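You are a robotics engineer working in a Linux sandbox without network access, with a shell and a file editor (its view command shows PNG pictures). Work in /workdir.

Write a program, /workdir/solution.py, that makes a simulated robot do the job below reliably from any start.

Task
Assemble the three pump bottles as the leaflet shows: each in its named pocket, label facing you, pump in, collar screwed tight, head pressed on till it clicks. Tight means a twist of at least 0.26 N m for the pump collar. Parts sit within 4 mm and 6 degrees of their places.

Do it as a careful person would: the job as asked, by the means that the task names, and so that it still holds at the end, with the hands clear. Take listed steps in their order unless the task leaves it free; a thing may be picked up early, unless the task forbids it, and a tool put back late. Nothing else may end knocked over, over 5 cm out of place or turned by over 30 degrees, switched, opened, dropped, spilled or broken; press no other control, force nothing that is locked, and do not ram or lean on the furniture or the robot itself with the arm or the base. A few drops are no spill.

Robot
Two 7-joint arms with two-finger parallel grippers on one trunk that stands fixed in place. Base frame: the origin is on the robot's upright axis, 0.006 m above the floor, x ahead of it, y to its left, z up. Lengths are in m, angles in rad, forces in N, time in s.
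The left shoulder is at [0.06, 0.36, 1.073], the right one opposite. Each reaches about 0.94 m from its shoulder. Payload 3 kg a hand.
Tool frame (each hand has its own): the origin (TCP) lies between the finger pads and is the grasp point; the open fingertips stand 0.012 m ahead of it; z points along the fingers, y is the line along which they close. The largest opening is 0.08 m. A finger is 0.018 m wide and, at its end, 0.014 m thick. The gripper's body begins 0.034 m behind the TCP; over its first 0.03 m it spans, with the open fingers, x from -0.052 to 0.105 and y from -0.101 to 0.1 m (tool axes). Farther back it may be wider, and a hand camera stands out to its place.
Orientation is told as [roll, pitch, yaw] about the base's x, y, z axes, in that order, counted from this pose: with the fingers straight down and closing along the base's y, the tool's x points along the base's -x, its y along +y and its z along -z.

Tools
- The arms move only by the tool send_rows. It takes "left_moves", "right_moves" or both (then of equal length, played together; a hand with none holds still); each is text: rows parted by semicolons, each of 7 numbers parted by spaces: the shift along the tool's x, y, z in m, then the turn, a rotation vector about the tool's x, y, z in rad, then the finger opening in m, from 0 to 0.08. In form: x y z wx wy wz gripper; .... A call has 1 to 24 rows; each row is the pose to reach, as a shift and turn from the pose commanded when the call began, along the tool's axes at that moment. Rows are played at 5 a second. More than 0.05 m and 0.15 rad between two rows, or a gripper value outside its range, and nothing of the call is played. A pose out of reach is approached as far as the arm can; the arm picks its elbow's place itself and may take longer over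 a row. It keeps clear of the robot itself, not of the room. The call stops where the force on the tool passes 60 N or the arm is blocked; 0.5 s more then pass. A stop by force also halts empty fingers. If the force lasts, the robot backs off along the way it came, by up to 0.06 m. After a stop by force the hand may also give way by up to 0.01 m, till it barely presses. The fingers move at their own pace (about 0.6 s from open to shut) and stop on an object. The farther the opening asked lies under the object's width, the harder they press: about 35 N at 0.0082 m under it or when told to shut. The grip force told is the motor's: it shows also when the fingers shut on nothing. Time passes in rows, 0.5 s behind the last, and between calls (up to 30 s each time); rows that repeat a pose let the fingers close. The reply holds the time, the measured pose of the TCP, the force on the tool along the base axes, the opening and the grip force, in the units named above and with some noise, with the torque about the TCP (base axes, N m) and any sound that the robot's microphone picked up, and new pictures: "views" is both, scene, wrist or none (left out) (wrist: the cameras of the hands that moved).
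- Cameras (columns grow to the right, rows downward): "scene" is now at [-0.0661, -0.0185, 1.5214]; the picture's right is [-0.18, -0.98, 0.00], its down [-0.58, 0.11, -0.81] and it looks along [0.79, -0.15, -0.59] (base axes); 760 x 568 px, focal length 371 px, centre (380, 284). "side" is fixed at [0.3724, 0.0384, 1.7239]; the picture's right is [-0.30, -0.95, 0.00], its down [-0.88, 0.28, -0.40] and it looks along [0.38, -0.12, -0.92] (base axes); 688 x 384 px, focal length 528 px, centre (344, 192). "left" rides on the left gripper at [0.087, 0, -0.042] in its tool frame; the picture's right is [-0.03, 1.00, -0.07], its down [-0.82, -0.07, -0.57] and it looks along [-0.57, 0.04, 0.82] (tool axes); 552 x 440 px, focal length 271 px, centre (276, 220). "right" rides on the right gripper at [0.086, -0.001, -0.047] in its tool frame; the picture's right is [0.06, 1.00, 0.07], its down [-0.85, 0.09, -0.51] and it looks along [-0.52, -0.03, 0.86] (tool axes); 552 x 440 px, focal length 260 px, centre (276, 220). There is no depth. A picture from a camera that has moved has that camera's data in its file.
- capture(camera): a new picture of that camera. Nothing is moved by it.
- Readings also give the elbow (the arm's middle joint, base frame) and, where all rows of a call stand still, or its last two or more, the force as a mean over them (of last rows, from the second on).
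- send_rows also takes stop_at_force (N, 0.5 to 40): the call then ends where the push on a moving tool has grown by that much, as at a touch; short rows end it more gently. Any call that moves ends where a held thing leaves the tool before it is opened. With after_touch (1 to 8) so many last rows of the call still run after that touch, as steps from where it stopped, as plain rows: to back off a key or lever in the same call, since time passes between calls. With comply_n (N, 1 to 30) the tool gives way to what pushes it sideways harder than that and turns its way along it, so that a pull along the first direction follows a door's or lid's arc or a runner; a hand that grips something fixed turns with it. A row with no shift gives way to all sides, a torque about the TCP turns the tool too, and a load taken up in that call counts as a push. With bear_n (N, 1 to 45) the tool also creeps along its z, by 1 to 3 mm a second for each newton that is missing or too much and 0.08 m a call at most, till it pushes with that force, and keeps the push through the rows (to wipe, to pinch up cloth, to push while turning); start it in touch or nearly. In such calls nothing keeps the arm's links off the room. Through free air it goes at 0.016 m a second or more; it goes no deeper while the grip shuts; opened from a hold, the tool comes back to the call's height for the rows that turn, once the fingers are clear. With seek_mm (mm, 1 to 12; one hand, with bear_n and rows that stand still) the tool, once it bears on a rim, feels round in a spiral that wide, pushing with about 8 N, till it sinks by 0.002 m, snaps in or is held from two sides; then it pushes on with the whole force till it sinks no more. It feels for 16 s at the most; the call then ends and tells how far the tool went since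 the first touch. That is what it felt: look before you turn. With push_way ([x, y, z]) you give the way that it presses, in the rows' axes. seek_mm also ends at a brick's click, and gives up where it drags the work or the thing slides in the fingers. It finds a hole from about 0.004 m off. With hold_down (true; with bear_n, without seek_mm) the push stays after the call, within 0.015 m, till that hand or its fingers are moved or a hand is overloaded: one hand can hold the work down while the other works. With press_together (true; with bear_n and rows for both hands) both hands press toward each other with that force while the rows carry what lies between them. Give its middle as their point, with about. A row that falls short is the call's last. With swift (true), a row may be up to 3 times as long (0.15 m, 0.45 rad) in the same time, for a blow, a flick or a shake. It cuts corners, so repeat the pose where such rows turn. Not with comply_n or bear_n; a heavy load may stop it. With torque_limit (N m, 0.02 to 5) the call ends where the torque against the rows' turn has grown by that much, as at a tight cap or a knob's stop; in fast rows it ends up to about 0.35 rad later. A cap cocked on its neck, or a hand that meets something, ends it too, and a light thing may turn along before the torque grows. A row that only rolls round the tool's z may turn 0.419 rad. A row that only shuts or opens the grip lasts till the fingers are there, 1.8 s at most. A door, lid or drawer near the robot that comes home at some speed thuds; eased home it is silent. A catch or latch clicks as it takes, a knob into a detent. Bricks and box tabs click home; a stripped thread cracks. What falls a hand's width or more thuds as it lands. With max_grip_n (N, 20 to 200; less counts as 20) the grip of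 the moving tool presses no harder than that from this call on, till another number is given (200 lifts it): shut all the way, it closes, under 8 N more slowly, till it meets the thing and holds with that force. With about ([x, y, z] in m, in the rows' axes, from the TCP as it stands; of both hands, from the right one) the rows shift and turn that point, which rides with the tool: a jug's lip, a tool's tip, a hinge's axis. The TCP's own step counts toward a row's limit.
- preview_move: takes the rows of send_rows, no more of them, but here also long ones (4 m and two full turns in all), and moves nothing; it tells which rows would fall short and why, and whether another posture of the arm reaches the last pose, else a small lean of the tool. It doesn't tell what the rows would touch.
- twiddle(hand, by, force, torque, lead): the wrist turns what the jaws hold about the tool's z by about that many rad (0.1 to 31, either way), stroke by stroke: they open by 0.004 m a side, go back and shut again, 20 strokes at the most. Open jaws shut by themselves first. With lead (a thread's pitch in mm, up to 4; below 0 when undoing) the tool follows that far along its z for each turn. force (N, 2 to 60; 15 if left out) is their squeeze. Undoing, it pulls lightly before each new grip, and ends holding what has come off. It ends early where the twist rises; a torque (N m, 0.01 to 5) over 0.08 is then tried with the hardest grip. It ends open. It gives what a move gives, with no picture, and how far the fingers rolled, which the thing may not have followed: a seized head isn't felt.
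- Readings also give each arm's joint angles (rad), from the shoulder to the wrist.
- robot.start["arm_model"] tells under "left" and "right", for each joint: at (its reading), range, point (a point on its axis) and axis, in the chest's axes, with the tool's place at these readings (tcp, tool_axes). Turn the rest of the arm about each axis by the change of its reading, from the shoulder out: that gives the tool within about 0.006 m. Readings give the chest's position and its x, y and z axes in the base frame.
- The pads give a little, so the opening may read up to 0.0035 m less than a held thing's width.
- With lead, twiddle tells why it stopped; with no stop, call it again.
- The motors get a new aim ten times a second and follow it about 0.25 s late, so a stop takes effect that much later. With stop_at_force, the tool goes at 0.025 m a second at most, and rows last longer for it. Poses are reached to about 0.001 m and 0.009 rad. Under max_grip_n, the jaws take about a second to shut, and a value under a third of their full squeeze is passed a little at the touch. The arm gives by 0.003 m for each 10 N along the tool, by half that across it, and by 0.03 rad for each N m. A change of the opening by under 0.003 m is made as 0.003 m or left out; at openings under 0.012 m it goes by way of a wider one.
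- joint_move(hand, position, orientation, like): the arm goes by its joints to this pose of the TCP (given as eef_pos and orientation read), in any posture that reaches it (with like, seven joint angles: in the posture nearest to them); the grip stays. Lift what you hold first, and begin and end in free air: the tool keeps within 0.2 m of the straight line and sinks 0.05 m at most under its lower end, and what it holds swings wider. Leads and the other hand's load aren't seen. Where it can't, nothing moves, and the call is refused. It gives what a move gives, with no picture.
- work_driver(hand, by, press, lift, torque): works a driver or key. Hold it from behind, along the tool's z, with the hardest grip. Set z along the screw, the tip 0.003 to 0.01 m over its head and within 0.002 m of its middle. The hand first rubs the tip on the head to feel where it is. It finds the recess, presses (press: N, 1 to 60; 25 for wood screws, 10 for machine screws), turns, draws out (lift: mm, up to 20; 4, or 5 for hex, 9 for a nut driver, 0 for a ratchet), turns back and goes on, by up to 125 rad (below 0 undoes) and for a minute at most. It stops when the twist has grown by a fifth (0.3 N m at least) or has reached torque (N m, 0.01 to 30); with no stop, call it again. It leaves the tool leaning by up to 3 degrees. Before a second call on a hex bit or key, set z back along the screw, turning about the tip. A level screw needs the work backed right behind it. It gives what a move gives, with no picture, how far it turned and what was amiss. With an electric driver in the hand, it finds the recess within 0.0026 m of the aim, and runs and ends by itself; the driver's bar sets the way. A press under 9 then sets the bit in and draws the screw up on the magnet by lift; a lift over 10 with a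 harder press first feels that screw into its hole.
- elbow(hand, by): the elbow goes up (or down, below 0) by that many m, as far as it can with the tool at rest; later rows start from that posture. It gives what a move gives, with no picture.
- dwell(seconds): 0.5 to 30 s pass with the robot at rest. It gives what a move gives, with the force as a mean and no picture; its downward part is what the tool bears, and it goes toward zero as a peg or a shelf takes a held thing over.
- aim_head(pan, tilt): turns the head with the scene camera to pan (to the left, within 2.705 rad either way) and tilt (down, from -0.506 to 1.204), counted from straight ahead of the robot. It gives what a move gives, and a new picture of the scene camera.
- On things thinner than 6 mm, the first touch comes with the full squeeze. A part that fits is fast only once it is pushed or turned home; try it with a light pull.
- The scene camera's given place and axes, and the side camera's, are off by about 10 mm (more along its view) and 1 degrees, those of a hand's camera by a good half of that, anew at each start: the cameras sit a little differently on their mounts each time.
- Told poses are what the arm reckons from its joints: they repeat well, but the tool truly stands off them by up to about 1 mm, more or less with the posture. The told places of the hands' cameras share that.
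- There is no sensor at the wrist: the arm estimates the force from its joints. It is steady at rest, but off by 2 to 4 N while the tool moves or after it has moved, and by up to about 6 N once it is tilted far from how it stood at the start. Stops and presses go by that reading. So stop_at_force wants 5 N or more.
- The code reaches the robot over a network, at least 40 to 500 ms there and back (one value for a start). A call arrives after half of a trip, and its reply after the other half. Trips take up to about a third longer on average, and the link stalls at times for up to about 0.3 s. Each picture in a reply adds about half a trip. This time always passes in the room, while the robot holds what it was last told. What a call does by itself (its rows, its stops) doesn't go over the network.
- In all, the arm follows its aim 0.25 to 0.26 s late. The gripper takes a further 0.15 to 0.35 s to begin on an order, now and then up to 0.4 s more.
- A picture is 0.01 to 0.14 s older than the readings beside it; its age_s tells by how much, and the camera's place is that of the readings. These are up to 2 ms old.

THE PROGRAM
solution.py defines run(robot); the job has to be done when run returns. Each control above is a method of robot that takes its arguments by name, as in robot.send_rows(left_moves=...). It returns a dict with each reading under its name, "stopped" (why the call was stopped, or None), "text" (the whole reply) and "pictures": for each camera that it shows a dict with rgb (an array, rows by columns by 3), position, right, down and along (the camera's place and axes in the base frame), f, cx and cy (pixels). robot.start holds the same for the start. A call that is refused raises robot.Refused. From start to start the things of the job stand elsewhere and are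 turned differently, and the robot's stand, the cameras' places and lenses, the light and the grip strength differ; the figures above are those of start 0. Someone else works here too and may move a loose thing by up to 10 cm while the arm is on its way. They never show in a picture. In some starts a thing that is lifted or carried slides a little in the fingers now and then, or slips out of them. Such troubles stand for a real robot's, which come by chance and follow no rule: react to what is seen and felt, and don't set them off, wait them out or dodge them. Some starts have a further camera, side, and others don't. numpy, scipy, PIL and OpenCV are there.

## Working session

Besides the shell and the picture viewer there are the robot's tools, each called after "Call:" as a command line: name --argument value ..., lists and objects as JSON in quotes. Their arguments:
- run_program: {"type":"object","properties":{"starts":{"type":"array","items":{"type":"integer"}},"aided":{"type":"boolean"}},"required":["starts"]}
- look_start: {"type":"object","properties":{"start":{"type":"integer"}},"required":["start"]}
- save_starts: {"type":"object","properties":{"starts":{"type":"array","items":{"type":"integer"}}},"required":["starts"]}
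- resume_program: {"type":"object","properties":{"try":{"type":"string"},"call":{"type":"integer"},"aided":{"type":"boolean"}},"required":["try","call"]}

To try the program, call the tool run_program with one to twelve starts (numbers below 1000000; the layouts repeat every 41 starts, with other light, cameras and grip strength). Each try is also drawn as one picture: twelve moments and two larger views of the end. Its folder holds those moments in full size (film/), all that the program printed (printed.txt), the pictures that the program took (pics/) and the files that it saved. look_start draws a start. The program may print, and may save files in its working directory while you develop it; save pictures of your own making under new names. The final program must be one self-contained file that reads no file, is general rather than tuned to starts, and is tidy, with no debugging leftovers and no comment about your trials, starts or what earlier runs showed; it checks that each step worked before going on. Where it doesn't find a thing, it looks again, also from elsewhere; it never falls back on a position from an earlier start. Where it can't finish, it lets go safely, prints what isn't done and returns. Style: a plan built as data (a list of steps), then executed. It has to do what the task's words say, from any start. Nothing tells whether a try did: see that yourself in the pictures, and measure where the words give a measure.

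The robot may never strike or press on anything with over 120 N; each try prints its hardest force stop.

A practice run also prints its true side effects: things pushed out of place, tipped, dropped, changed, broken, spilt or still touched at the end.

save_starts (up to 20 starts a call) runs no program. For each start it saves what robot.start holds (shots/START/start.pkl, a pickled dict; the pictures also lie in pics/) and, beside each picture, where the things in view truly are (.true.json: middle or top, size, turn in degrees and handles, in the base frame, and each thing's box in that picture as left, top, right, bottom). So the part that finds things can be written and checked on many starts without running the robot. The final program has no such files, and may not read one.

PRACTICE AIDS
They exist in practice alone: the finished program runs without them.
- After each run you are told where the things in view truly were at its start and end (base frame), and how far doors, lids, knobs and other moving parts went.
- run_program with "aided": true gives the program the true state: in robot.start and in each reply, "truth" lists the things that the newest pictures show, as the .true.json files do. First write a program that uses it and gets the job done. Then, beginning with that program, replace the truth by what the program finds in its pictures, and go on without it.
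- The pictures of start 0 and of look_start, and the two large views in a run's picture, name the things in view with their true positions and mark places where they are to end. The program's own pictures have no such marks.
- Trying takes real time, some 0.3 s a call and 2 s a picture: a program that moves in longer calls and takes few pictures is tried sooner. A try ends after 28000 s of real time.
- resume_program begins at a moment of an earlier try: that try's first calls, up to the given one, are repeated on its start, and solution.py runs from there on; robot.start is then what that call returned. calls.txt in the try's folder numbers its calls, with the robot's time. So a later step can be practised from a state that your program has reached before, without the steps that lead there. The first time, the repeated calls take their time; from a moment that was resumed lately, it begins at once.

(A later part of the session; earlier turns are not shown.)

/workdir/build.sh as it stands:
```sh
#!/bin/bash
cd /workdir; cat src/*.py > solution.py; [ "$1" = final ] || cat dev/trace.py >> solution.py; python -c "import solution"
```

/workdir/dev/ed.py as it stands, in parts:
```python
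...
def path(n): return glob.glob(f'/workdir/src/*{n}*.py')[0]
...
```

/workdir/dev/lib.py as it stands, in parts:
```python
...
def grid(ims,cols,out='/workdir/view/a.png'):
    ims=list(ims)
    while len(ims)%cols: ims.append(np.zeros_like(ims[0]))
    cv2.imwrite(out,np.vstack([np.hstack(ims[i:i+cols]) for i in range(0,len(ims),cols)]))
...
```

Call:
run_program --starts '[310,311,312,313,314,315,316,317,318,319,320,321]'

```text
start 310: the program ran to its end; ended at 895 s after 562 calls; force stops 0; side effects: none; picture: runs/061_start310/film.png
truly, at the start (base frame, m): stone bottle holder middle [0.838, 0.099, 0.763], turned -149.0 degrees; brown shampoo bottle middle [0.793, 0.481, 0.808], turned -153.0 degrees; pump with dip tube middle [0.787, -0.152, 0.829], turned -71.0 degrees; green conditioner bottle middle [0.792, 0.322, 0.808], turned -55.0 degrees; pump with dip tube middle [0.779, -0.227, 0.829], turned 178.0 degrees; blue body wash bottle middle [0.846, 0.408, 0.808], turned -172.0 degrees; pump with dip tube middle [0.771, -0.302, 0.829], turned 108.0 degrees; pump collar middle [0.734, -0.137, 0.758], turned -21.0 degrees; pump head middle [0.672, -0.159, 0.761], turned 149.0 degrees; pump collar middle [0.714, -0.246, 0.758], turned 180.0 degrees; pump head middle [0.628, -0.224, 0.761], turned -105.0 degrees; pump collar middle [0.684, -0.29, 0.758], turned -148.0 degrees; pump head middle [0.622, -0.299, 0.761], turned -36.0 degrees; pump tray middle [0.714, -0.22, 0.805], turned -96.0 degrees
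truly, at the end (base frame, m): stone bottle holder middle [0.653, 0.09, 0.763], turned -90.0 degrees; brown shampoo bottle middle [0.653, 0.173, 0.813], turned -90.0 degrees; pump with dip tube middle [0.653, 0.006, 0.835], turned -61.0 degrees; green conditioner bottle middle [0.653, 0.09, 0.813], turned -90.0 degrees; pump with dip tube middle [0.653, 0.173, 0.835], turned -148.0 degrees; blue body wash bottle middle [0.653, 0.006, 0.813], turned -90.0 degrees; pump with dip tube middle [0.653, 0.09, 0.835], turned 125.0 degrees; pump collar middle [0.653, 0.006, 0.868], turned -21.0 degrees; pump head middle [0.64, 0.005, 0.909], turned -90.0 degrees; pump collar middle [0.653, 0.09, 0.868], turned -172.0 degrees; pump head middle [0.64, 0.173, 0.91], turned -89.0 degrees; pump collar middle [0.653, 0.173, 0.868], turned -158.0 degrees; pump head middle [0.64, 0.089, 0.91], turned -89.0 degrees
The three bottles are assembled.

start 311: the program ran to its end; ended at 1168 s after 627 calls; force stops 0; side effects: pump head on the floor; picture: runs/061_start311/film.png
truly, at the start (base frame, m): stone bottle holder middle [0.759, 0.211, 0.761], turned -94.0 degrees; brown shampoo bottle middle [0.613, 0.458, 0.804], turned 134.0 degrees; pump with dip tube middle [0.771, 0.005, 0.823], turned -84.0 degrees; green conditioner bottle middle [0.642, 0.608, 0.804], turned -107.0 degrees; pump with dip tube middle [0.791, -0.063, 0.823], turned 33.0 degrees; blue body wash bottle middle [0.746, 0.52, 0.804], turned -164.0 degrees; pump with dip tube middle [0.812, -0.13, 0.823], turned -156.0 degrees; pump collar middle [0.723, -0.002, 0.757], turned 158.0 degrees; pump head middle [0.664, -0.046, 0.759], turned -18.0 degrees; pump collar middle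 [0.727, -0.058, 0.757], turned 50.0 degrees; pump head middle [0.679, -0.119, 0.759], turned 62.0 degrees; pump collar middle [0.754, -0.121, 0.757], turned -63.0 degrees; pump head middle [0.676, -0.169, 0.759], turned -62.0 degrees; pump tray middle [0.733, -0.081, 0.801], turned -73.0 degrees
truly, at the end (base frame, m): stone bottle holder middle [0.621, 0.171, 0.761], turned -87.0 degrees; brown shampoo bottle middle [0.617, 0.249, 0.808], turned -88.0 degrees; pump with dip tube middle [0.624, 0.091, 0.829], turned -84.0 degrees; green conditioner bottle middle [0.621, 0.171, 0.808], turned -87.0 degrees; pump with dip tube middle [0.617, 0.249, 0.829], turned 67.0 degrees; blue body wash bottle middle [0.624, 0.091, 0.808], turned -87.0 degrees; pump with dip tube middle [0.621, 0.171, 0.829], turned -121.0 degrees; pump collar middle [0.624, 0.091, 0.859], turned -126.0 degrees; pump head middle [0.605, 0.248, 0.898], turned -85.0 degrees; pump collar middle [0.621, 0.171, 0.859], turned 122.0 degrees; pump head middle [0.609, 0.17, 0.898], turned -87.0 degrees; pump collar middle [0.617, 0.249, 0.859], turned 24.0 degrees; pump head middle [0.394, -0.224, 0.015], turned 156.0 degrees
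Trying to put the middle head on: the second head does not sit in its place.
Trying to put the middle head on: no hand can bring the second head to its place.
Trying to put the right head on: no hand can bring the second head to its place.
Trying to put the right head on: no hand can bring the second head to its place.
Trying to put the right head on: no hand can bring the second head to its place.
Trying to put the right head on: no hand can bring the second head to its place.
Trying to put the right head on: no hand can bring the second head to its place.
Not done: put the right head on; press the right head home; point the right spout to the front; check the finished set.

start 312: the program ran to its end; ended at 823 s after 574 calls; force stops 0; side effects: none; picture: runs/061_start312/film.png
truly, at the start (base frame, m): stone bottle holder middle [0.826, 0.049, 0.758], turned 53.0 degrees; brown shampoo bottle middle [0.748, 0.279, 0.806], turned -147.0 degrees; pump with dip tube middle [0.744, -0.17, 0.828], turned 14.0 degrees; green conditioner bottle middle [0.841, 0.392, 0.806], turned 25.0 degrees; pump with dip tube middle [0.742, -0.249, 0.828], turned -58.0 degrees; blue body wash bottle middle [0.73, 0.408, 0.806], turned -165.0 degrees; pump with dip tube middle [0.741, -0.329, 0.828], turned 124.0 degrees; pump collar middle [0.661, -0.15, 0.753], turned -63.0 degrees; pump head middle [0.583, -0.153, 0.756], turned -154.0 degrees; pump collar middle [0.647, -0.236, 0.753], turned -53.0 degrees; pump head middle [0.609, -0.259, 0.756], turned 54.0 degrees; pump collar middle [0.676, -0.334, 0.753], turned 158.0 degrees; pump head middle [0.575, -0.315, 0.756], turned -111.0 degrees; pump tray middle [0.673, -0.248, 0.803], turned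 -91.0 degrees; bottle tray middle [0.787, 0.368, 0.747], turned -77.0 degrees
truly, at the end (base frame, m): stone bottle holder middle [0.642, 0.067, 0.758], turned -87.0 degrees; brown shampoo bottle middle [0.638, 0.156, 0.811], turned -88.0 degrees; pump with dip tube middle [0.642, 0.066, 0.834], turned 56.0 degrees; green conditioner bottle middle [0.642, 0.066, 0.811], turned -87.0 degrees; pump with dip tube middle [0.637, 0.156, 0.834], turned -2.0 degrees; blue body wash bottle middle [0.646, -0.022, 0.811], turned -88.0 degrees; pump with dip tube middle [0.646, -0.022, 0.834], turned 165.0 degrees; pump collar middle [0.646, -0.022, 0.869], turned -33.0 degrees; pump head middle [0.632, -0.022, 0.913], turned -90.0 degrees; pump collar middle [0.638, 0.156, 0.869], turned -64.0 degrees; pump head middle [0.624, 0.155, 0.913], turned -88.0 degrees; pump collar middle [0.642, 0.066, 0.869], turned 146.0 degrees; pump head middle [0.628, 0.065, 0.913], turned -88.0 degrees
The three bottles are assembled.

start 313: the program ran to its end; ended at 1128 s after 665 calls; force stops 0; side effects: none; picture: runs/061_start313/film.png
truly, at the start (base frame, m): stone bottle holder middle [0.805, 0.124, 0.758], turned 53.0 degrees; brown shampoo bottle middle [0.661, 0.472, 0.806], turned 139.0 degrees; pump with dip tube middle [0.826, -0.152, 0.829], turned 47.0 degrees; green conditioner bottle middle [0.668, 0.331, 0.806], turned -112.0 degrees; pump with dip tube middle [0.828, -0.232, 0.829], turned 176.0 degrees; blue body wash bottle middle [0.759, 0.383, 0.806], turned 4.0 degrees; pump with dip tube middle [0.83, -0.313, 0.829], turned 166.0 degrees; pump collar middle [0.751, -0.144, 0.753], turned 2.0 degrees; pump head middle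 [0.665, -0.166, 0.756], turned 96.0 degrees; pump collar middle [0.765, -0.227, 0.753], turned -35.0 degrees; pump head middle [0.675, -0.219, 0.756], turned 130.0 degrees; pump collar middle [0.757, -0.294, 0.753], turned 1.0 degrees; pump head middle [0.69, -0.304, 0.756], turned 74.0 degrees; bottle tray middle [0.704, 0.388, 0.747], turned -83.0 degrees; pump tray middle [0.759, -0.234, 0.803], turned -89.0 degrees
truly, at the end (base frame, m): stone bottle holder middle [0.664, 0.077, 0.758], turned -87.0 degrees; brown shampoo bottle middle [0.66, 0.167, 0.812], turned -87.0 degrees; pump with dip tube middle [0.669, -0.013, 0.835], turned 60.0 degrees; green conditioner bottle middle [0.664, 0.077, 0.812], turned -88.0 degrees; pump with dip tube middle [0.66, 0.166, 0.835], turned -143.0 degrees; blue body wash bottle middle [0.668, -0.014, 0.812], turned -88.0 degrees; pump with dip tube middle [0.664, 0.076, 0.835], turned -164.0 degrees; pump collar middle [0.66, 0.167, 0.87], turned -73.0 degrees; pump head middle [0.655, -0.014, 0.915], turned -86.0 degrees; pump collar middle [0.668, -0.014, 0.87], turned -126.0 degrees; pump head middle [0.651, 0.075, 0.915], turned -87.0 degrees; pump collar middle [0.664, 0.077, 0.87], turned -106.0 degrees; pump head middle [0.647, 0.166, 0.915], turned -87.0 degrees
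Trying to set the holder with its name plates to the front: the holder slipped out of the fingers.
The three bottles are assembled.

start 314: the program ran to its end; ended at 949 s after 535 calls; force stops 0; side effects: none; picture: runs/061_start314/film.png
truly, at the start (base frame, m): stone bottle holder middle [0.758, 0.249, 0.748], turned 157.0 degrees; brown shampoo bottle middle [0.754, 0.548, 0.79], turned -31.0 degrees; pump with dip tube middle [0.761, -0.009, 0.809], turned 82.0 degrees; green conditioner bottle middle [0.649, 0.607, 0.79], turned 97.0 degrees; pump with dip tube middle [0.773, -0.078, 0.809], turned 144.0 degrees; blue body wash bottle middle [0.635, 0.461, 0.79], turned 97.0 degrees; pump with dip tube middle [0.785, -0.147, 0.809], turned -22.0 degrees; pump collar middle [0.713, -0.012, 0.743], turned -73.0 degrees; pump head middle [0.615, -0.044, 0.746], turned 25.0 degrees; pump collar middle [0.708, -0.074, 0.743], turned -36.0 degrees; pump head middle [0.645, -0.121, 0.746], turned -144.0 degrees; pump collar middle [0.733, -0.146, 0.743], turned 141.0 degrees; pump head middle [0.664, -0.168, 0.746], turned -47.0 degrees; pump tray middle [0.713, -0.088, 0.787], turned -80.0 degrees; bottle tray middle [0.709, 0.537, 0.739], turned -95.0 degrees
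truly, at the end (base frame, m): stone bottle holder middle [0.622, 0.164, 0.748], turned -83.0 degrees; brown shampoo bottle middle [0.613, 0.242, 0.794], turned -84.0 degrees; pump with dip tube middle [0.613, 0.242, 0.815], turned 94.0 degrees; green conditioner bottle middle [0.623, 0.165, 0.794], turned -83.0 degrees; pump with dip tube middle [0.623, 0.164, 0.815], turned 168.0 degrees; blue body wash bottle middle [0.631, 0.087, 0.794], turned -84.0 degrees; pump with dip tube middle [0.631, 0.086, 0.815], turned -9.0 degrees; pump collar middle [0.631, 0.087, 0.845], turned -41.0 degrees; pump head middle [0.615, -0.044, 0.746], turned 25.0 degrees; pump collar middle [0.613, 0.242, 0.845], turned -3.0 degrees; pump head middle [0.601, 0.241, 0.884], turned -83.0 degrees; pump collar middle [0.623, 0.165, 0.845], turned -113.0 degrees; pump head middle [0.607, 0.162, 0.881], turned -79.0 degrees
Trying to press the middle head home: the head does not go home.
Trying to press the middle head home: the head does not go home.
Trying to press the middle head home: the head does not go home.
Trying to press the middle head home: the head does not go home.
Trying to press the middle head home: the head does not go home.
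Not done: press the middle head home; point the middle spout to the front; put the right head on; press the right head home; point the right spout to the front; check the finished set.

start 315: the program ran to its end; ended at 929 s after 544 calls; force stops 0; side effects: none; picture: runs/061_start315/film.png
truly, at the start (base frame, m): stone bottle holder middle [0.745, 0.139, 0.763], turned -176.0 degrees; brown shampoo bottle middle [0.688, 0.337, 0.805], turned -170.0 degrees; pump with dip tube middle [0.733, -0.117, 0.825], turned -7.0 degrees; green conditioner bottle middle [0.718, 0.492, 0.805], turned -4.0 degrees; pump with dip tube middle [0.735, -0.187, 0.825], turned -88.0 degrees; blue body wash bottle middle [0.787, 0.386, 0.805], turned -155.0 degrees; pump with dip tube middle [0.736, -0.257, 0.825], turned 144.0 degrees; pump collar middle [0.662, -0.121, 0.759], turned 138.0 degrees; pump head middle [0.583, -0.115, 0.761], turned -89.0 degrees; pump collar middle [0.674, -0.209, 0.759], turned -115.0 degrees; pump head middle [0.595, -0.172, 0.761], turned 30.0 degrees; pump collar middle [0.676, -0.276, 0.759], turned -8.0 degrees; pump head middle [0.585, -0.269, 0.761], turned -116.0 degrees; pump tray middle [0.674, -0.188, 0.802], turned -89.0 degrees
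truly, at the end (base frame, m): stone bottle holder middle [0.617, 0.102, 0.763], turned -91.0 degrees; brown shampoo bottle middle [0.619, 0.18, 0.81], turned -92.0 degrees; pump with dip tube middle [0.615, 0.024, 0.83], turned 12.0 degrees; green conditioner bottle middle [0.617, 0.103, 0.81], turned -92.0 degrees; pump with dip tube middle [0.619, 0.181, 0.83], turned -45.0 degrees; blue body wash bottle middle [0.615, 0.025, 0.81], turned -91.0 degrees; pump with dip tube middle [0.617, 0.102, 0.83], turned -165.0 degrees; pump collar middle [0.619, 0.18, 0.86], turned 151.0 degrees; pump head middle [0.607, 0.181, 0.899], turned -92.0 degrees; pump collar middle [0.617, 0.103, 0.86], turned -100.0 degrees; pump head middle [0.603, 0.025, 0.899], turned -92.0 degrees; pump collar middle [0.615, 0.025, 0.86], turned -49.0 degrees; pump head middle [0.605, 0.103, 0.899], turned -92.0 degrees
The three bottles are assembled.

start 316: the program ran to its end; ended at 881 s after 541 calls; force stops 3, the hardest at 60 N; side effects: none; picture: runs/061_start316/film.png
truly, at the start (base frame, m): stone bottle holder middle [0.738, 0.106, 0.765], turned 11.0 degrees; brown shampoo bottle middle [0.658, 0.458, 0.807], turned -23.0 degrees; pump with dip tube middle [0.745, -0.095, 0.827], turned -103.0 degrees; green conditioner bottle middle [0.788, 0.453, 0.807], turned 20.0 degrees; pump with dip tube middle [0.757, -0.165, 0.827], turned -155.0 degrees; blue body wash bottle middle [0.739, 0.348, 0.807], turned 178.0 degrees; pump with dip tube middle [0.769, -0.234, 0.827], turned -83.0 degrees; pump collar middle [0.685, -0.09, 0.76], turned -65.0 degrees; pump head middle [0.602, -0.125, 0.763], turned 23.0 degrees; pump collar middle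 [0.706, -0.166, 0.76], turned 49.0 degrees; pump head middle [0.639, -0.176, 0.763], turned 26.0 degrees; pump collar middle [0.689, -0.234, 0.76], turned -120.0 degrees; pump head middle [0.625, -0.246, 0.763], turned 116.0 degrees; pump tray middle [0.696, -0.175, 0.804], turned -80.0 degrees; bottle tray middle [0.727, 0.435, 0.756], turned -64.0 degrees
truly, at the end (base frame, m): stone bottle holder middle [0.613, 0.101, 0.765], turned -92.0 degrees; brown shampoo bottle middle [0.616, 0.18, 0.812], turned -93.0 degrees; pump with dip tube middle [0.613, 0.1, 0.832], turned -91.0 degrees; green conditioner bottle middle [0.614, 0.101, 0.812], turned -92.0 degrees; pump with dip tube middle [0.616, 0.18, 0.832], turned -124.0 degrees; blue body wash bottle middle [0.611, 0.022, 0.812], turned -92.0 degrees; pump with dip tube middle [0.611, 0.023, 0.832], turned -65.0 degrees; pump collar middle [0.611, 0.022, 0.863], turned -83.0 degrees; pump head middle [0.599, 0.023, 0.902], turned -91.0 degrees; pump collar middle [0.614, 0.101, 0.863], turned 101.0 degrees; pump head middle [0.604, 0.181, 0.902], turned -95.0 degrees; pump collar middle [0.616, 0.18, 0.863], turned -73.0 degrees; pump head middle [0.601, 0.101, 0.902], turned -91.0 degrees
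Trying to screw the right collar tight: the hand was stopped on the collar.
The three bottles are assembled.

start 317: the program ran to its end; ended at 862 s after 563 calls; force stops 0; side effects: none; picture: runs/061_start317/film.png
truly, at the start (base frame, m): stone bottle holder middle [0.778, 0.181, 0.748], turned -154.0 degrees; brown shampoo bottle middle [0.802, 0.478, 0.791], turned 33.0 degrees; pump with dip tube middle [0.758, -0.056, 0.811], turned -96.0 degrees; green conditioner bottle middle [0.685, 0.425, 0.791], turned 160.0 degrees; pump with dip tube middle [0.767, -0.127, 0.811], turned 85.0 degrees; blue body wash bottle middle [0.764, 0.557, 0.791], turned 76.0 degrees; pump with dip tube middle [0.777, -0.199, 0.811], turned -76.0 degrees; pump collar middle [0.691, -0.04, 0.743], turned 139.0 degrees; pump head middle [0.64, -0.051, 0.746], turned -54.0 degrees; pump collar middle [0.715, -0.118, 0.743], turned -94.0 degrees; pump head middle [0.628, -0.146, 0.746], turned -59.0 degrees; pump collar middle [0.702, -0.188, 0.743], turned -84.0 degrees; pump head middle [0.657, -0.227, 0.746], turned -46.0 degrees; pump tray middle [0.705, -0.136, 0.788], turned -82.0 degrees
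truly, at the end (base frame, m): stone bottle holder middle [0.617, 0.139, 0.748], turned -91.0 degrees; brown shampoo bottle middle [0.618, 0.22, 0.796], turned -91.0 degrees; pump with dip tube middle [0.615, 0.058, 0.817], turned -122.0 degrees; green conditioner bottle middle [0.617, 0.139, 0.796], turned -91.0 degrees; pump with dip tube middle [0.618, 0.22, 0.817], turned 125.0 degrees; blue body wash bottle middle [0.615, 0.058, 0.796], turned -92.0 degrees; pump with dip tube middle [0.617, 0.14, 0.817], turned -57.0 degrees; pump collar middle [0.615, 0.058, 0.848], turned -176.0 degrees; pump head middle [0.602, 0.058, 0.888], turned -92.0 degrees; pump collar middle [0.617, 0.139, 0.848], turned -44.0 degrees; pump head middle [0.606, 0.22, 0.888], turned -92.0 degrees; pump collar middle [0.618, 0.22, 0.848], turned -21.0 degrees; pump head middle [0.605, 0.14, 0.888], turned -91.0 degrees
The three bottles are assembled.

start 318: the program ran to its end; ended at 1189 s after 698 calls; force stops 0; side effects: none; picture: runs/061_start318/film.png
truly, at the start (base frame, m): stone bottle holder middle [0.821, 0.021, 0.76], turned -174.0 degrees; brown shampoo bottle middle [0.787, 0.322, 0.803], turned 47.0 degrees; pump with dip tube middle [0.723, -0.169, 0.822], turned -89.0 degrees; green conditioner bottle middle [0.714, 0.226, 0.803], turned 134.0 degrees; pump with dip tube middle [0.722, -0.24, 0.822], turned 13.0 degrees; blue body wash bottle middle [0.667, 0.355, 0.803], turned -27.0 degrees; pump with dip tube middle [0.721, -0.31, 0.822], turned 99.0 degrees; pump collar middle [0.639, -0.187, 0.756], turned 178.0 degrees; pump head middle [0.602, -0.15, 0.759], turned -115.0 degrees; pump collar middle [0.677, -0.227,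 0.756], turned 82.0 degrees; pump head middle [0.586, -0.265, 0.759], turned -163.0 degrees; pump collar middle [0.669, -0.307, 0.756], turned 142.0 degrees; pump head middle [0.609, -0.327, 0.759], turned -78.0 degrees; pump tray middle [0.661, -0.239, 0.8], turned -91.0 degrees; bottle tray middle [0.74, 0.293, 0.752], turned -84.0 degrees
truly, at the end (base frame, m): stone bottle holder middle [0.612, 0.02, 0.76], turned -90.0 degrees; brown shampoo bottle middle [0.612, 0.099, 0.807], turned -91.0 degrees; pump with dip tube middle [0.612, -0.058, 0.828], turned -80.0 degrees; green conditioner bottle middle [0.612, 0.021, 0.807], turned -90.0 degrees; pump with dip tube middle [0.612, 0.099, 0.828], turned 44.0 degrees; blue body wash bottle middle [0.612, -0.058, 0.807], turned -91.0 degrees; pump with dip tube middle [0.612, 0.021, 0.828], turned 130.0 degrees; pump collar middle [0.612, 0.099, 0.858], turned 92.0 degrees; pump head middle [0.6, 0.099, 0.897], turned -88.0 degrees; pump collar middle [0.612, -0.058, 0.858], turned -62.0 degrees; pump head middle [0.6, 0.021, 0.897], turned -90.0 degrees; pump collar middle [0.612, 0.021, 0.858], turned 40.0 degrees; pump head middle [0.601, -0.058, 0.897], turned -90.0 degrees
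Trying to stand the left bottle in its pocket: the brown bottle does not go into its pocket and is taken anew.
Trying to stand the left bottle in its pocket: the brown bottle slipped out of the fingers.
The three bottles are assembled.

start 319: the program ran to its end; ended at 797 s after 500 calls; force stops 0; side effects: none; picture: runs/061_start319/film.png
truly, at the start (base frame, m): stone bottle holder middle [0.782, 0.061, 0.749], turned 26.0 degrees; brown shampoo bottle middle [0.688, 0.348, 0.793], turned -142.0 degrees; pump with dip tube middle [0.753, -0.118, 0.813], turned 170.0 degrees; green conditioner bottle middle [0.68, 0.509, 0.793], turned -111.0 degrees; pump with dip tube middle [0.768, -0.19, 0.813], turned 148.0 degrees; blue body wash bottle middle [0.774, 0.379, 0.793], turned -100.0 degrees; pump with dip tube middle [0.784, -0.261, 0.813], turned 80.0 degrees; pump collar middle [0.681, -0.143, 0.745], turned -122.0 degrees; pump head middle [0.626, -0.146, 0.747], turned -35.0 degrees; pump collar middle [0.72, -0.204, 0.745], turned -41.0 degrees; pump head middle [0.655, -0.221, 0.747], turned 62.0 degrees; pump collar middle [0.727, -0.258, 0.745], turned 61.0 degrees; pump head middle [0.635, -0.29, 0.747], turned 52.0 degrees; pump tray middle [0.706, -0.203, 0.79], turned -78.0 degrees; bottle tray middle [0.722, 0.409, 0.739], turned -94.0 degrees
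truly, at the end (base frame, m): stone bottle holder middle [0.612, 0.097, 0.749], turned -90.0 degrees; brown shampoo bottle middle [0.613, 0.179, 0.798], turned -90.0 degrees; pump with dip tube middle [0.613, 0.097, 0.819], turned -167.0 degrees; green conditioner bottle middle [0.613, 0.097, 0.798], turned -90.0 degrees; pump with dip tube middle [0.613, 0.18, 0.819], turned -174.0 degrees; blue body wash bottle middle [0.611, 0.015, 0.798], turned -90.0 degrees; pump with dip tube middle [0.611, 0.015, 0.819], turned 102.0 degrees; pump collar middle [0.613, 0.179, 0.851], turned -28.0 degrees; pump head middle [0.601, 0.18, 0.891], turned -90.0 degrees; pump collar middle [0.611, 0.015, 0.851], turned 51.0 degrees; pump head middle [0.6, 0.097, 0.891], turned -91.0 degrees; pump collar middle [0.613, 0.097, 0.851], turned 146.0 degrees; pump head middle [0.599, 0.015, 0.891], turned -90.0 degrees
The three bottles are assembled.

start 320: the program ran to its end; ended at 1019 s after 618 calls; force stops 0; side effects: none; picture: runs/061_start320/film.png
truly, at the start (base frame, m): stone bottle holder middle [0.769, 0.103, 0.755], turned -160.0 degrees; brown shampoo bottle middle [0.785, 0.386, 0.801], turned -127.0 degrees; pump with dip tube middle [0.791, -0.136, 0.823], turned 120.0 degrees; green conditioner bottle middle [0.745, 0.474, 0.801], turned 75.0 degrees; pump with dip tube middle [0.779, -0.212, 0.823], turned 137.0 degrees; blue body wash bottle middle [0.66, 0.352, 0.801], turned -131.0 degrees; pump with dip tube middle [0.767, -0.288, 0.823], turned -49.0 degrees; pump collar middle [0.732, -0.116, 0.75], turned -120.0 degrees; pump head middle [0.649, -0.1, 0.753], turned 17.0 degrees; pump collar middle [0.692, -0.213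, 0.75], turned 47.0 degrees; pump head middle [0.648, -0.182, 0.753], turned -79.0 degrees; pump collar middle [0.7, -0.291, 0.75], turned -50.0 degrees; pump head middle [0.615, -0.256, 0.753], turned 37.0 degrees; pump tray middle [0.713, -0.201, 0.798], turned -99.0 degrees; bottle tray middle [0.734, 0.413, 0.744], turned -115.0 degrees
truly, at the end (base frame, m): stone bottle holder middle [0.607, 0.11, 0.755], turned -92.0 degrees; brown shampoo bottle middle [0.611, 0.197, 0.806], turned -92.0 degrees; pump with dip tube middle [0.603, 0.023, 0.829], turned 139.0 degrees; green conditioner bottle middle [0.608, 0.111, 0.806], turned -92.0 degrees; pump with dip tube middle [0.612, 0.197, 0.829], turned 177.0 degrees; blue body wash bottle middle [0.604, 0.024, 0.806], turned -93.0 degrees; pump with dip tube middle [0.608, 0.11, 0.829], turned -10.0 degrees; pump collar middle [0.608, 0.111, 0.862], turned -178.0 degrees; pump head middle [0.59, 0.024, 0.905], turned -94.0 degrees; pump collar middle [0.611, 0.197, 0.862], turned 2.0 degrees; pump head middle [0.599, 0.198, 0.905], turned -92.0 degrees; pump collar middle [0.604, 0.024, 0.862], turned -141.0 degrees; pump head middle [0.595, 0.111, 0.905], turned -97.0 degrees
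The three bottles are assembled.

start 321: the program ran to its end; ended at 950 s after 668 calls; force stops 0; side effects: none; picture: runs/061_start321/film.png
truly, at the start (base frame, m): stone bottle holder middle [0.785, 0.122, 0.754], turned 99.0 degrees; brown shampoo bottle middle [0.63, 0.335, 0.801], turned -6.0 degrees; pump with dip tube middle [0.81, -0.154, 0.824], turned -3.0 degrees; green conditioner bottle middle [0.722, 0.416, 0.801], turned -33.0 degrees; pump with dip tube middle [0.792, -0.232, 0.824], turned -49.0 degrees; blue body wash bottle middle [0.646, 0.476, 0.801], turned 96.0 degrees; pump with dip tube middle [0.775, -0.31, 0.824], turned -103.0 degrees; pump collar middle [0.726, -0.149, 0.749], turned 7.0 degrees; pump head middle [0.651, -0.121, 0.752], turned 106.0 degrees; pump collar middle [0.711, -0.229, 0.749], turned 132.0 degrees; pump head middle [0.644, -0.196, 0.752], turned -41.0 degrees; pump collar middle [0.717, -0.293, 0.749], turned 64.0 degrees; pump head middle [0.618, -0.287, 0.752], turned -14.0 degrees; pump tray middle [0.725, -0.217, 0.798], turned -103.0 degrees; bottle tray middle [0.679, 0.427, 0.742], turned -84.0 degrees
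truly, at the end (base frame, m): stone bottle holder middle [0.589, 0.117, 0.754], turned -84.0 degrees; brown shampoo bottle middle [0.579, 0.206, 0.807], turned -84.0 degrees; pump with dip tube middle [0.598, 0.029, 0.83], turned 10.0 degrees; green conditioner bottle middle [0.588, 0.117, 0.807], turned -84.0 degrees; pump with dip tube middle [0.579, 0.207, 0.83], turned 17.0 degrees; blue body wash bottle middle [0.598, 0.028, 0.807], turned -85.0 degrees; pump with dip tube middle [0.588, 0.117, 0.83], turned -73.0 degrees; pump collar middle [0.579, 0.206, 0.865], turned -23.0 degrees; pump head middle [0.575, 0.115, 0.909], turned -83.0 degrees; pump collar middle [0.588, 0.117, 0.865], turned 98.0 degrees; pump head middle [0.565, 0.205, 0.909], turned -84.0 degrees; pump collar middle [0.598, 0.028, 0.865], turned 23.0 degrees; pump head middle [0.585, 0.027, 0.909], turned -83.0 degrees; bottle tray middle [0.679, 0.427, 0.742], turned -84.0 degrees
Trying to lay the left collar on: the fingers did not close on the second collar.
The three bottles are assembled.
```

View /workdir/runs/061_start314/film.png

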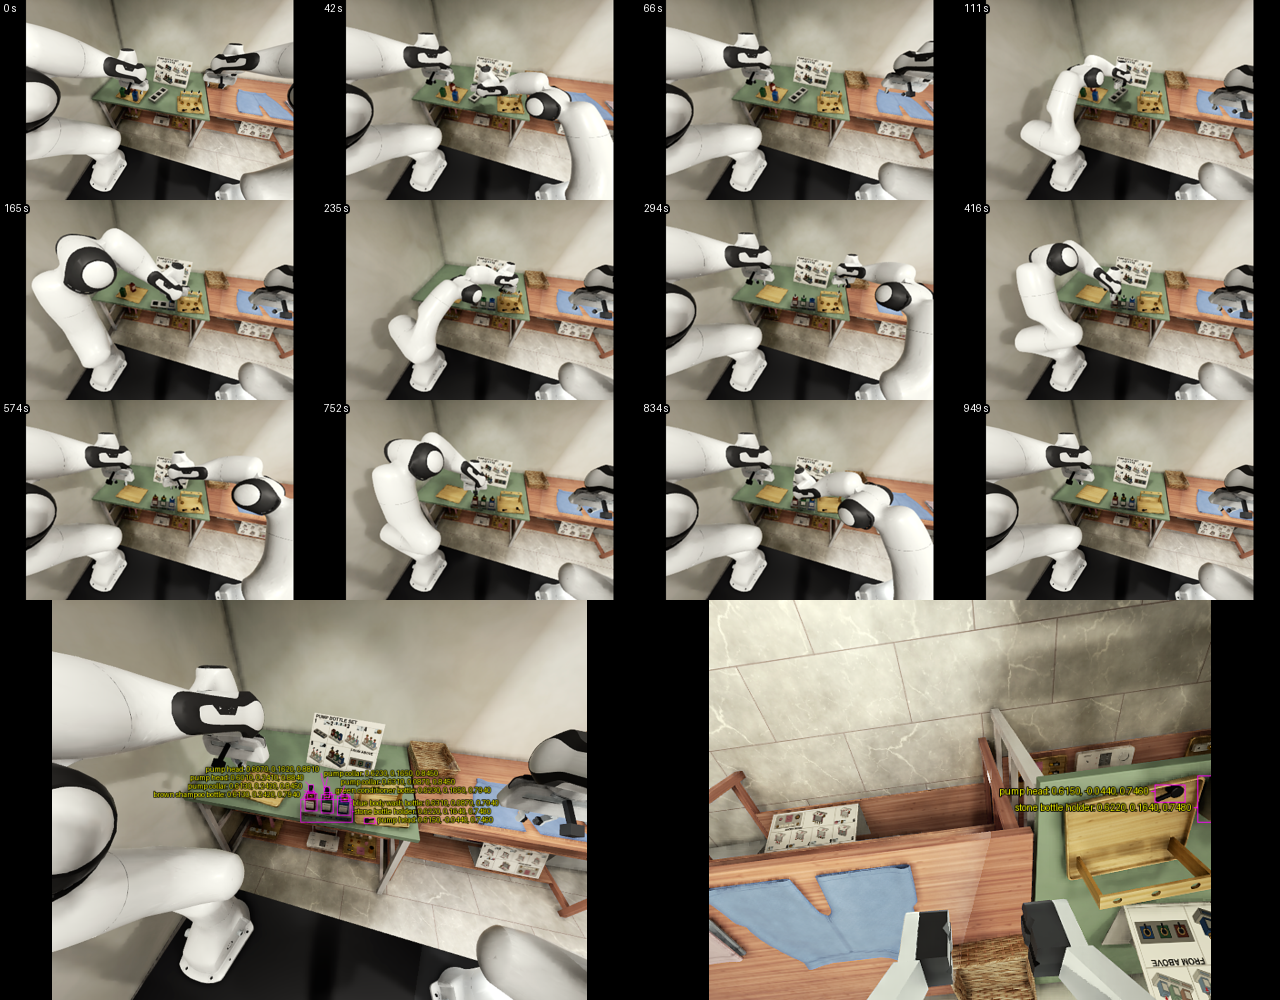

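```bash
cd /workdir && cp solution.py dev/final_061.py; ls runs/061_start314 runs/061_start314/pics | head -20; ls runs/061_start314/pics | tail -30 | tr '\n' ' '; tail -90 runs/061_start314/calls.txt | cut -c1-200 | head -50; cat dev/rp.py; cat resume.sh; cat dev/pic.py
```

```text
runs/061_start314:
calls.txt
film
film.png
pics
printed.txt
solution.py

runs/061_start314/pics:
000_left.json
000_left.png
000_right.json
000_right.png
000_scene.json
000_scene.png
000_side.json
000_side.png
005_right.json
005_right.png
007_right.json
464_left.json 464_left.png 468_left.json 468_left.png 473_left.json 473_left.png 477_left.json 477_left.png 484_left.json 484_left.png 494_left.json 494_left.png 501_left.json 501_left.png 505_right.json 505_right.png 508_right.json 508_right.png 510_right.json 510_right.png 512_right.json 512_right.png 514_right.json 514_right.png 520_right.json 520_right.png 531_right.json 531_right.png 535_right.json 535_right.png 446 770.9 s send_rows
447 772.6 s send_rows
448 773.7 s send_rows
449 775.5 s send_rows
450 778.7 s send_rows
451 780.1 s send_rows
452 780.3 s capture
453 784.6 s send_rows
454 786.5 s joint_move
455 790.0 s send_rows
456 790.2 s capture
457 792.2 s send_rows
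458 792.4 s capture
459 795.1 s send_rows
460 795.3 s capture
461 802.4 s send_rows
462 802.7 s capture
463 804.5 s send_rows
464 804.8 s capture
465 806.4 s send_rows
466 810.1 s send_rows
467 811.5 s send_rows
468 813.4 s send_rows
469 817.3 s send_rows
470 817.5 s capture
471 819.2 s send_rows
472 820.2 s send_rows
473 821.6 s send_rows
474 824.4 s send_rows
475 825.7 s send_rows
476 827.5 s send_rows
477 831.3 s send_rows
478 834.1 s send_rows
479 835.3 s send_rows
480 835.5 s capture
481 836.8 s send_rows
482 838.2 s send_rows
483 839.3 s send_rows
484 839.6 s capture
485 841.7 s send_rows
486 843.5 s send_rows
487 844.6 s send_rows
488 846.2 s send_rows
489 850.3 s send_rows
490 851.8 s send_rows
491 854.9 s send_rows
492 856.2 s send_rows
493 857.6 s send_rows
494 861.3 s send_rows
495 862.9 s send_rows
"""replay a run offline with the run's own solution.py; snapshots at each picture"""
import sys,pickle,glob,types,copy,os,io,numpy as np,cv2
from lib import overlay,grid,load
class End(BaseException): pass
class Fake:
    class Refused(Exception): pass
    def __init__(s,d,upto): 
        s.d=d; s.start,s.log=pickle.load(open(d+'/log.pkl','rb')); s.i=0; s.n=0; s.upto=upto; s.files=iter(sorted((f for f in glob.glob(d+'/pics/*.png') if '/000_' not in f),key=lambda f:int(os.path.basename(f).split('_')[0])))
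    def __getattr__(s,name):
        if name.startswith('__'): raise AttributeError(name)
        def call(**k):
            if s.hook: s.hook(s.n)
            if s.n>=s.upto or s.i>=len(s.log): raise End()
            nm,r=s.log[s.i]; s.i+=1
            assert nm==name,(s.n,nm,name)
            if isinstance(r,str): raise s.Refused(r)
            s.n+=1
            for c,p in r['pictures'].items(): p['file']=next(s.files); p['rgb']=cv2.imread(p['file'])[...,::-1].copy()
            return r
        return call
def folder(n): return glob.glob(f'/workdir/runs/{n}')[0] if 'start' in n else sorted(glob.glob(f'/workdir/runs/*_start{n}'))[-1]
def snaps(name):
    """{call number: (things, view data)} as the program believed just after using that picture"""
    d=folder(name); fn=d+'/snaps.pkl'
    if os.path.exists(fn): return d,pickle.load(open(fn,'rb'))
    S=types.ModuleType('R'); sys.modules['R']=S; S._REPLAY=1
    exec(compile(open(d+'/solution.py').read(),d+'/solution.py','exec'),S.__dict__); S._T.f=io.StringIO(); S._print=lambda *a,**k:0
    R=Fake(d,1e9); out={}; last={}
    init=S.View.__init__
    def vi(v,arm,p): init(v,arm,p); last[R.n]=(arm,p,arm.width)
    S.View.__init__=vi
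    def hook(n):
        if n in last and n not in out:
            arm,p,w=last[n]; B=S._T.job.bench
            out[n]=dict(things=[(t.name,t.pose.copy(),t.scale,t.rests_on and t.rests_on.name,t.lost) for t in B.things],table=B.table,side=arm.side,pic={a:b for a,b in p.items() if a!='rgb'},width=w,told=arm.told_mount,err=arm.mount_error,balance=arm.balance,held=arm.held and arm.held.name,truth=S._T.truth,tool=arm.pose,room=B.room,backdrop=B.backdrop)
    R.hook=hook
    try: S.run(R)
    except End: pass
    except Exception as e: print('replay ended:',repr(e))
    hook(R.n); pickle.dump(out,open(fn,'wb')); return d,out
def scene(S,d,n,s):
    from lib import FakeArm
    a=FakeArm(S,s['side'],s['told']); a.mount_error=s['err']; a.balance=s['balance']; a.width=s['width']; a.pose=s['tool']
    rgb=cv2.imread(s['pic']['file'])[...,::-1].copy(); v=S.View(a,{**s['pic'],'rgb':rgb}); v.rgb=rgb
    B=S.Bench(); sh={'holder':S.HOLDER,'pump':S.PUMP,'collar':S.COLLAR,'head':S.HEAD,'tray':S.PUMP_TRAY}
    B.things=[S.Thing(nm,sh.get(nm.split()[-1]) or S.BOTTLES[nm.split()[0]],p.copy(),k,lost=l) for nm,p,k,r,l in s['things']]
    for t,x in zip(B.things,s['things']): t.rests_on=x[3] and B.named(x[3])
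    if B.things: B.holder=B.things[0]; B.scale=B.holder.scale
    B.tray=next((t for t in B.things if t.kind=='tray'),None); B.table=s['table']; B.room=s['room']; B.backdrop=s['backdrop']; a.held=s['held'] and B.named(s['held'])
    return B,v
if __name__=='__main__':
    S=load(); ims=[]
    for arg in sys.argv[1:]:
        name,ns=arg.split(':'); d,sn=snaps(name)
        for n in map(int,ns.split(',')):
            B,v=scene(S,d,n,sn[n]); im=v.rgb[...,::-1].copy()
            for t in B.things:
                if not t.lost: im[v.cells(v.project(v.edges(t,B.things)['point']))]=(255,0,255)
            cv2.putText(im,f'{name}:{n}',(4,430),0,.5,(0,255,255),1); ims.append(im)
    grid(ims,min(3,len(ims)))
#!/bin/bash
# resume.sh rundir from to
cd /workdir; ./build.sh; python - "$@" >> solution.py <<'PY'
import sys,zlib,base64
d,a,b=sys.argv[1:4]
print('_STATE=%r\n_FROM=%s;_TO=%s'%(base64.b64encode(zlib.compress(open(f'runs/{d}/state_{int(a):02d}.pkl','rb').read(),9)),a,b))
PY
grep "== STEP $2 " runs/$1/trace.txt; wc -c solution.py
"""pic.py [crop x0,y0,x1,y1,zoom] start:call,call ... -> view/a.png (rotated 180)"""
import sys,glob,os,pickle,cv2,numpy as np
from lib import grid
args=sys.argv[1:]; crop=None
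if ':' not in args[0]: crop=[float(x) for x in args.pop(0).split(',')]
ims=[]
for a in args:
    name,ns=a.split(':'); d=glob.glob(f'/workdir/runs/{name}')[0] if 'start' in name else sorted(glob.glob(f'/workdir/runs/*_start{name}'))[-1]
    calls=[int(l.split()[0]) for l in open(d+'/trace.txt') if ' PIC ' in l]
    files=sorted((f for f in glob.glob(d+'/pics/*.png') if '/000_' not in f),key=lambda f:int(os.path.basename(f).split('_')[0]))
    for n in map(int,ns.split(',')):
        i=next(i for i,c in enumerate(calls) if c>=n); im=cv2.imread(files[i])[::-1,::-1]
        if crop: x0,y0,x1,y1=map(int,crop[:4]); im=cv2.resize(im[y0:y1,x0:x1],None,fx=crop[4],fy=crop[4],interpolation=cv2.INTER_CUBIC)
        im=np.uint8(255*(im/255)**.65); cv2.putText(im,f'{name}:{calls[i]}',(4,14),0,.5,(0,255,255),1); ims.append(im)
grid(ims,min(len(ims),int(1400/ims[0].shape[1])))
```

```bash
cd /workdir/dev && cat > pf.py <<'E'
"""pf.py [crop] run:num,num -> view/a.png from picture file numbers (rotated 180)"""
import sys,glob,os,cv2,numpy as np
from lib import grid
args=sys.argv[1:]; crop=None
if ':' not in args[0]: crop=[float(x) for x in args.pop(0).split(',')]
ims=[]
for a in args:
    name,ns=a.split(':'); d=glob.glob(f'/workdir/runs/{name}')[0] if 'start' in name else sorted(glob.glob(f'/workdir/runs/*_start{name}'))[-1]
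    files=sorted((f for f in glob.glob(d+'/pics/*.png') if '/000_' not in f),key=lambda f:int(os.path.basename(f).split('_')[0]))
    lo,hi=map(int,ns.split(','))
    for f in files[lo:hi or None]:
        im=cv2.imread(f)[::-1,::-1]
        if crop: x0,y0,x1,y1=map(int,crop[:4]); im=cv2.resize(im[y0:y1,x0:x1],None,fx=crop[4],fy=crop[4],interpolation=cv2.INTER_CUBIC)
        im=np.uint8(255*(im/255)**.65); cv2.putText(im,f'{name}:{os.path.basename(f)} [{files.index(f)-len(files)}]',(4,14),0,.5,(0,255,255),1); ims.append(im)
grid(ims,min(len(ims),int(1400/ims[0].shape[1])))
E
python pf.py 110,40,440,320,1.05 061_start314:-12,0 && cp ../view/a.png ../view/b.png; python pf.py 110,40,440,320,1.05 061_start311:-32,-16
```

```text
(no output)
```

View /workdir/view/b.png

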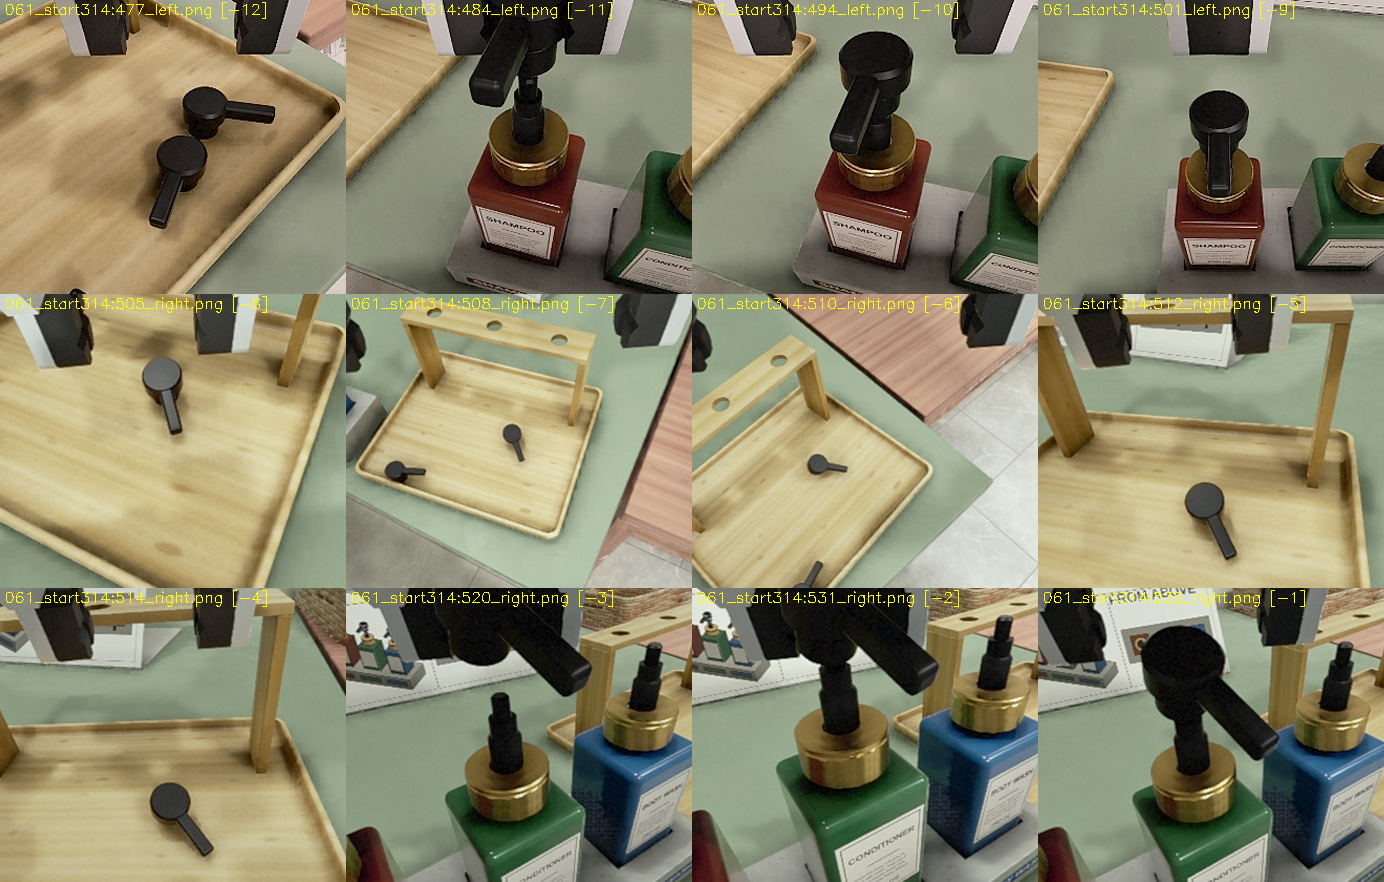

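View /workdir/view/a.png

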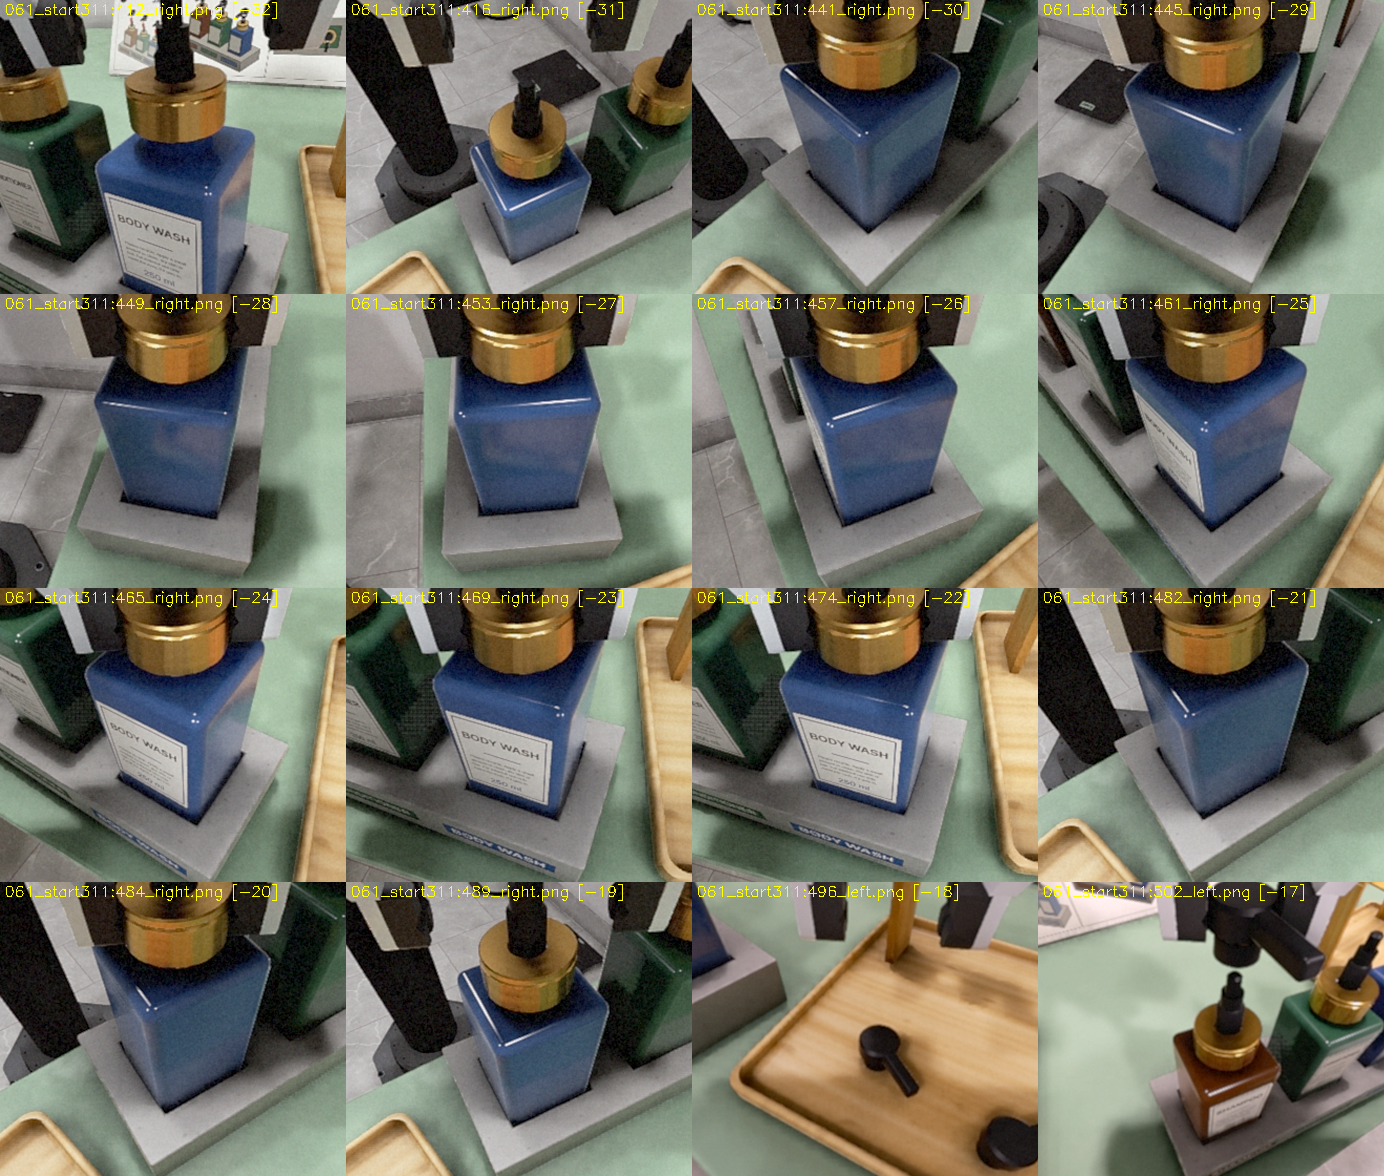

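```bash
cd /workdir/dev && python pf.py 110,40,440,320,1.05 061_start311:-16,0; cd ..; sed -n '/def feel/,/def picture/p' src/20_arm.py
```

```text
    def feel(self, goal, force=8, step=0.005):
        """Go toward a pose till the hand touches something; tells whether it did.

        The force estimate jumps as the arm sets off, so a light touch right at the start is tried again.
        """
        start = self.pose
        stopped = self.play(self.line(start, goal, step), stop_at_force=force)
        if stopped and force < 10 and self.is_at(start, 0.001):
            stopped = self.play(self.line(start, goal, step), stop_at_force=force)
        return bool(stopped)

    def reach(self, goal, name):
        """Bring the open fingers around a thing, by touch."""
        if all(self.feel(goal) and not self.is_at(goal, 0.002) for _ in range(2)):
            raise Trouble(f"the fingers met something on their way to the {name}")

    def hop(self, goal, height):
        """Rise to a height, and go across till the hand is over a pose."""
        self.move(*(shifted(each, (height - each[2, 3]) * Z) for each in (self.pose, goal)))

    def seek(self):
        """Bear down lightly and feel round for a hole."""
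        self.send([STILL] * 4, bear_n=6, seek_mm=4, push_way=(-self.pose[2, :3]).tolist())

    def shove(self, step):
        """Press down hard, slanting against the arm's outward give; tells whether a click was heard."""
        here = self.pose
        self.feel(shifted(here, -0.047 * (Z + 0.1 * level(self.bearing(here[:3, 3])))), 40, step)
        return "snap" in str(self.reply.get("heard"))

    def roll_to(self, goal):
        """Turn the empty hand briskly about its own axis, and go on to a pose close by."""
        angle = self.attitude(self.aim)[1] - self.attitude(goal)[1]
        turns = np.linspace(0, angle, int(abs(angle) / 0.4) + 2)[1:]
        if self.play([self.aim @ pose(turn=turn * Z) for turn in turns] + [goal]) or not self.is_at(goal):
            raise Trouble(f"the {self.side} hand cannot turn back")

    def grip(self, width, name):
        self.opening = 0.0
        self.send([STILL])
        if not -0.006 < self.width - width < 0.003:
            raise Trouble(f"the fingers did not close on the {name}")

    def release(self):
        self.held, self.steadying, self.opening = None, False, self.opening or min(self.width + 0.026, WIDE_OPEN)
        self.send([STILL])

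    def fold(self):
        """Go home from the gate by the joints, so that the elbow does not swing out to the side."""
        in_one_plane = self.reading("joint angles") * (0, 1, 0, 1, 0, 1, 0)
        try:
            self.reply = self.robot.joint_move(hand=self.side, position=self.home[:3, 3].tolist(),
                                               orientation=[0.0, 0.0, 0.0], like=in_one_plane.tolist())
        except self.robot.Refused:
            self.move(self.home, step=0.01)
        self.aim = self.pose

    def keep_elbow_up(self):
        sag = self.shoulder[2] + 0.08 - self.reading("elbow")[2]
        if sag > 0 and self.strain(self.pose) < 0.2:
            self.reply = self.robot.elbow(hand=self.side, by=float(sag + 0.1))

    def picture(self):
```

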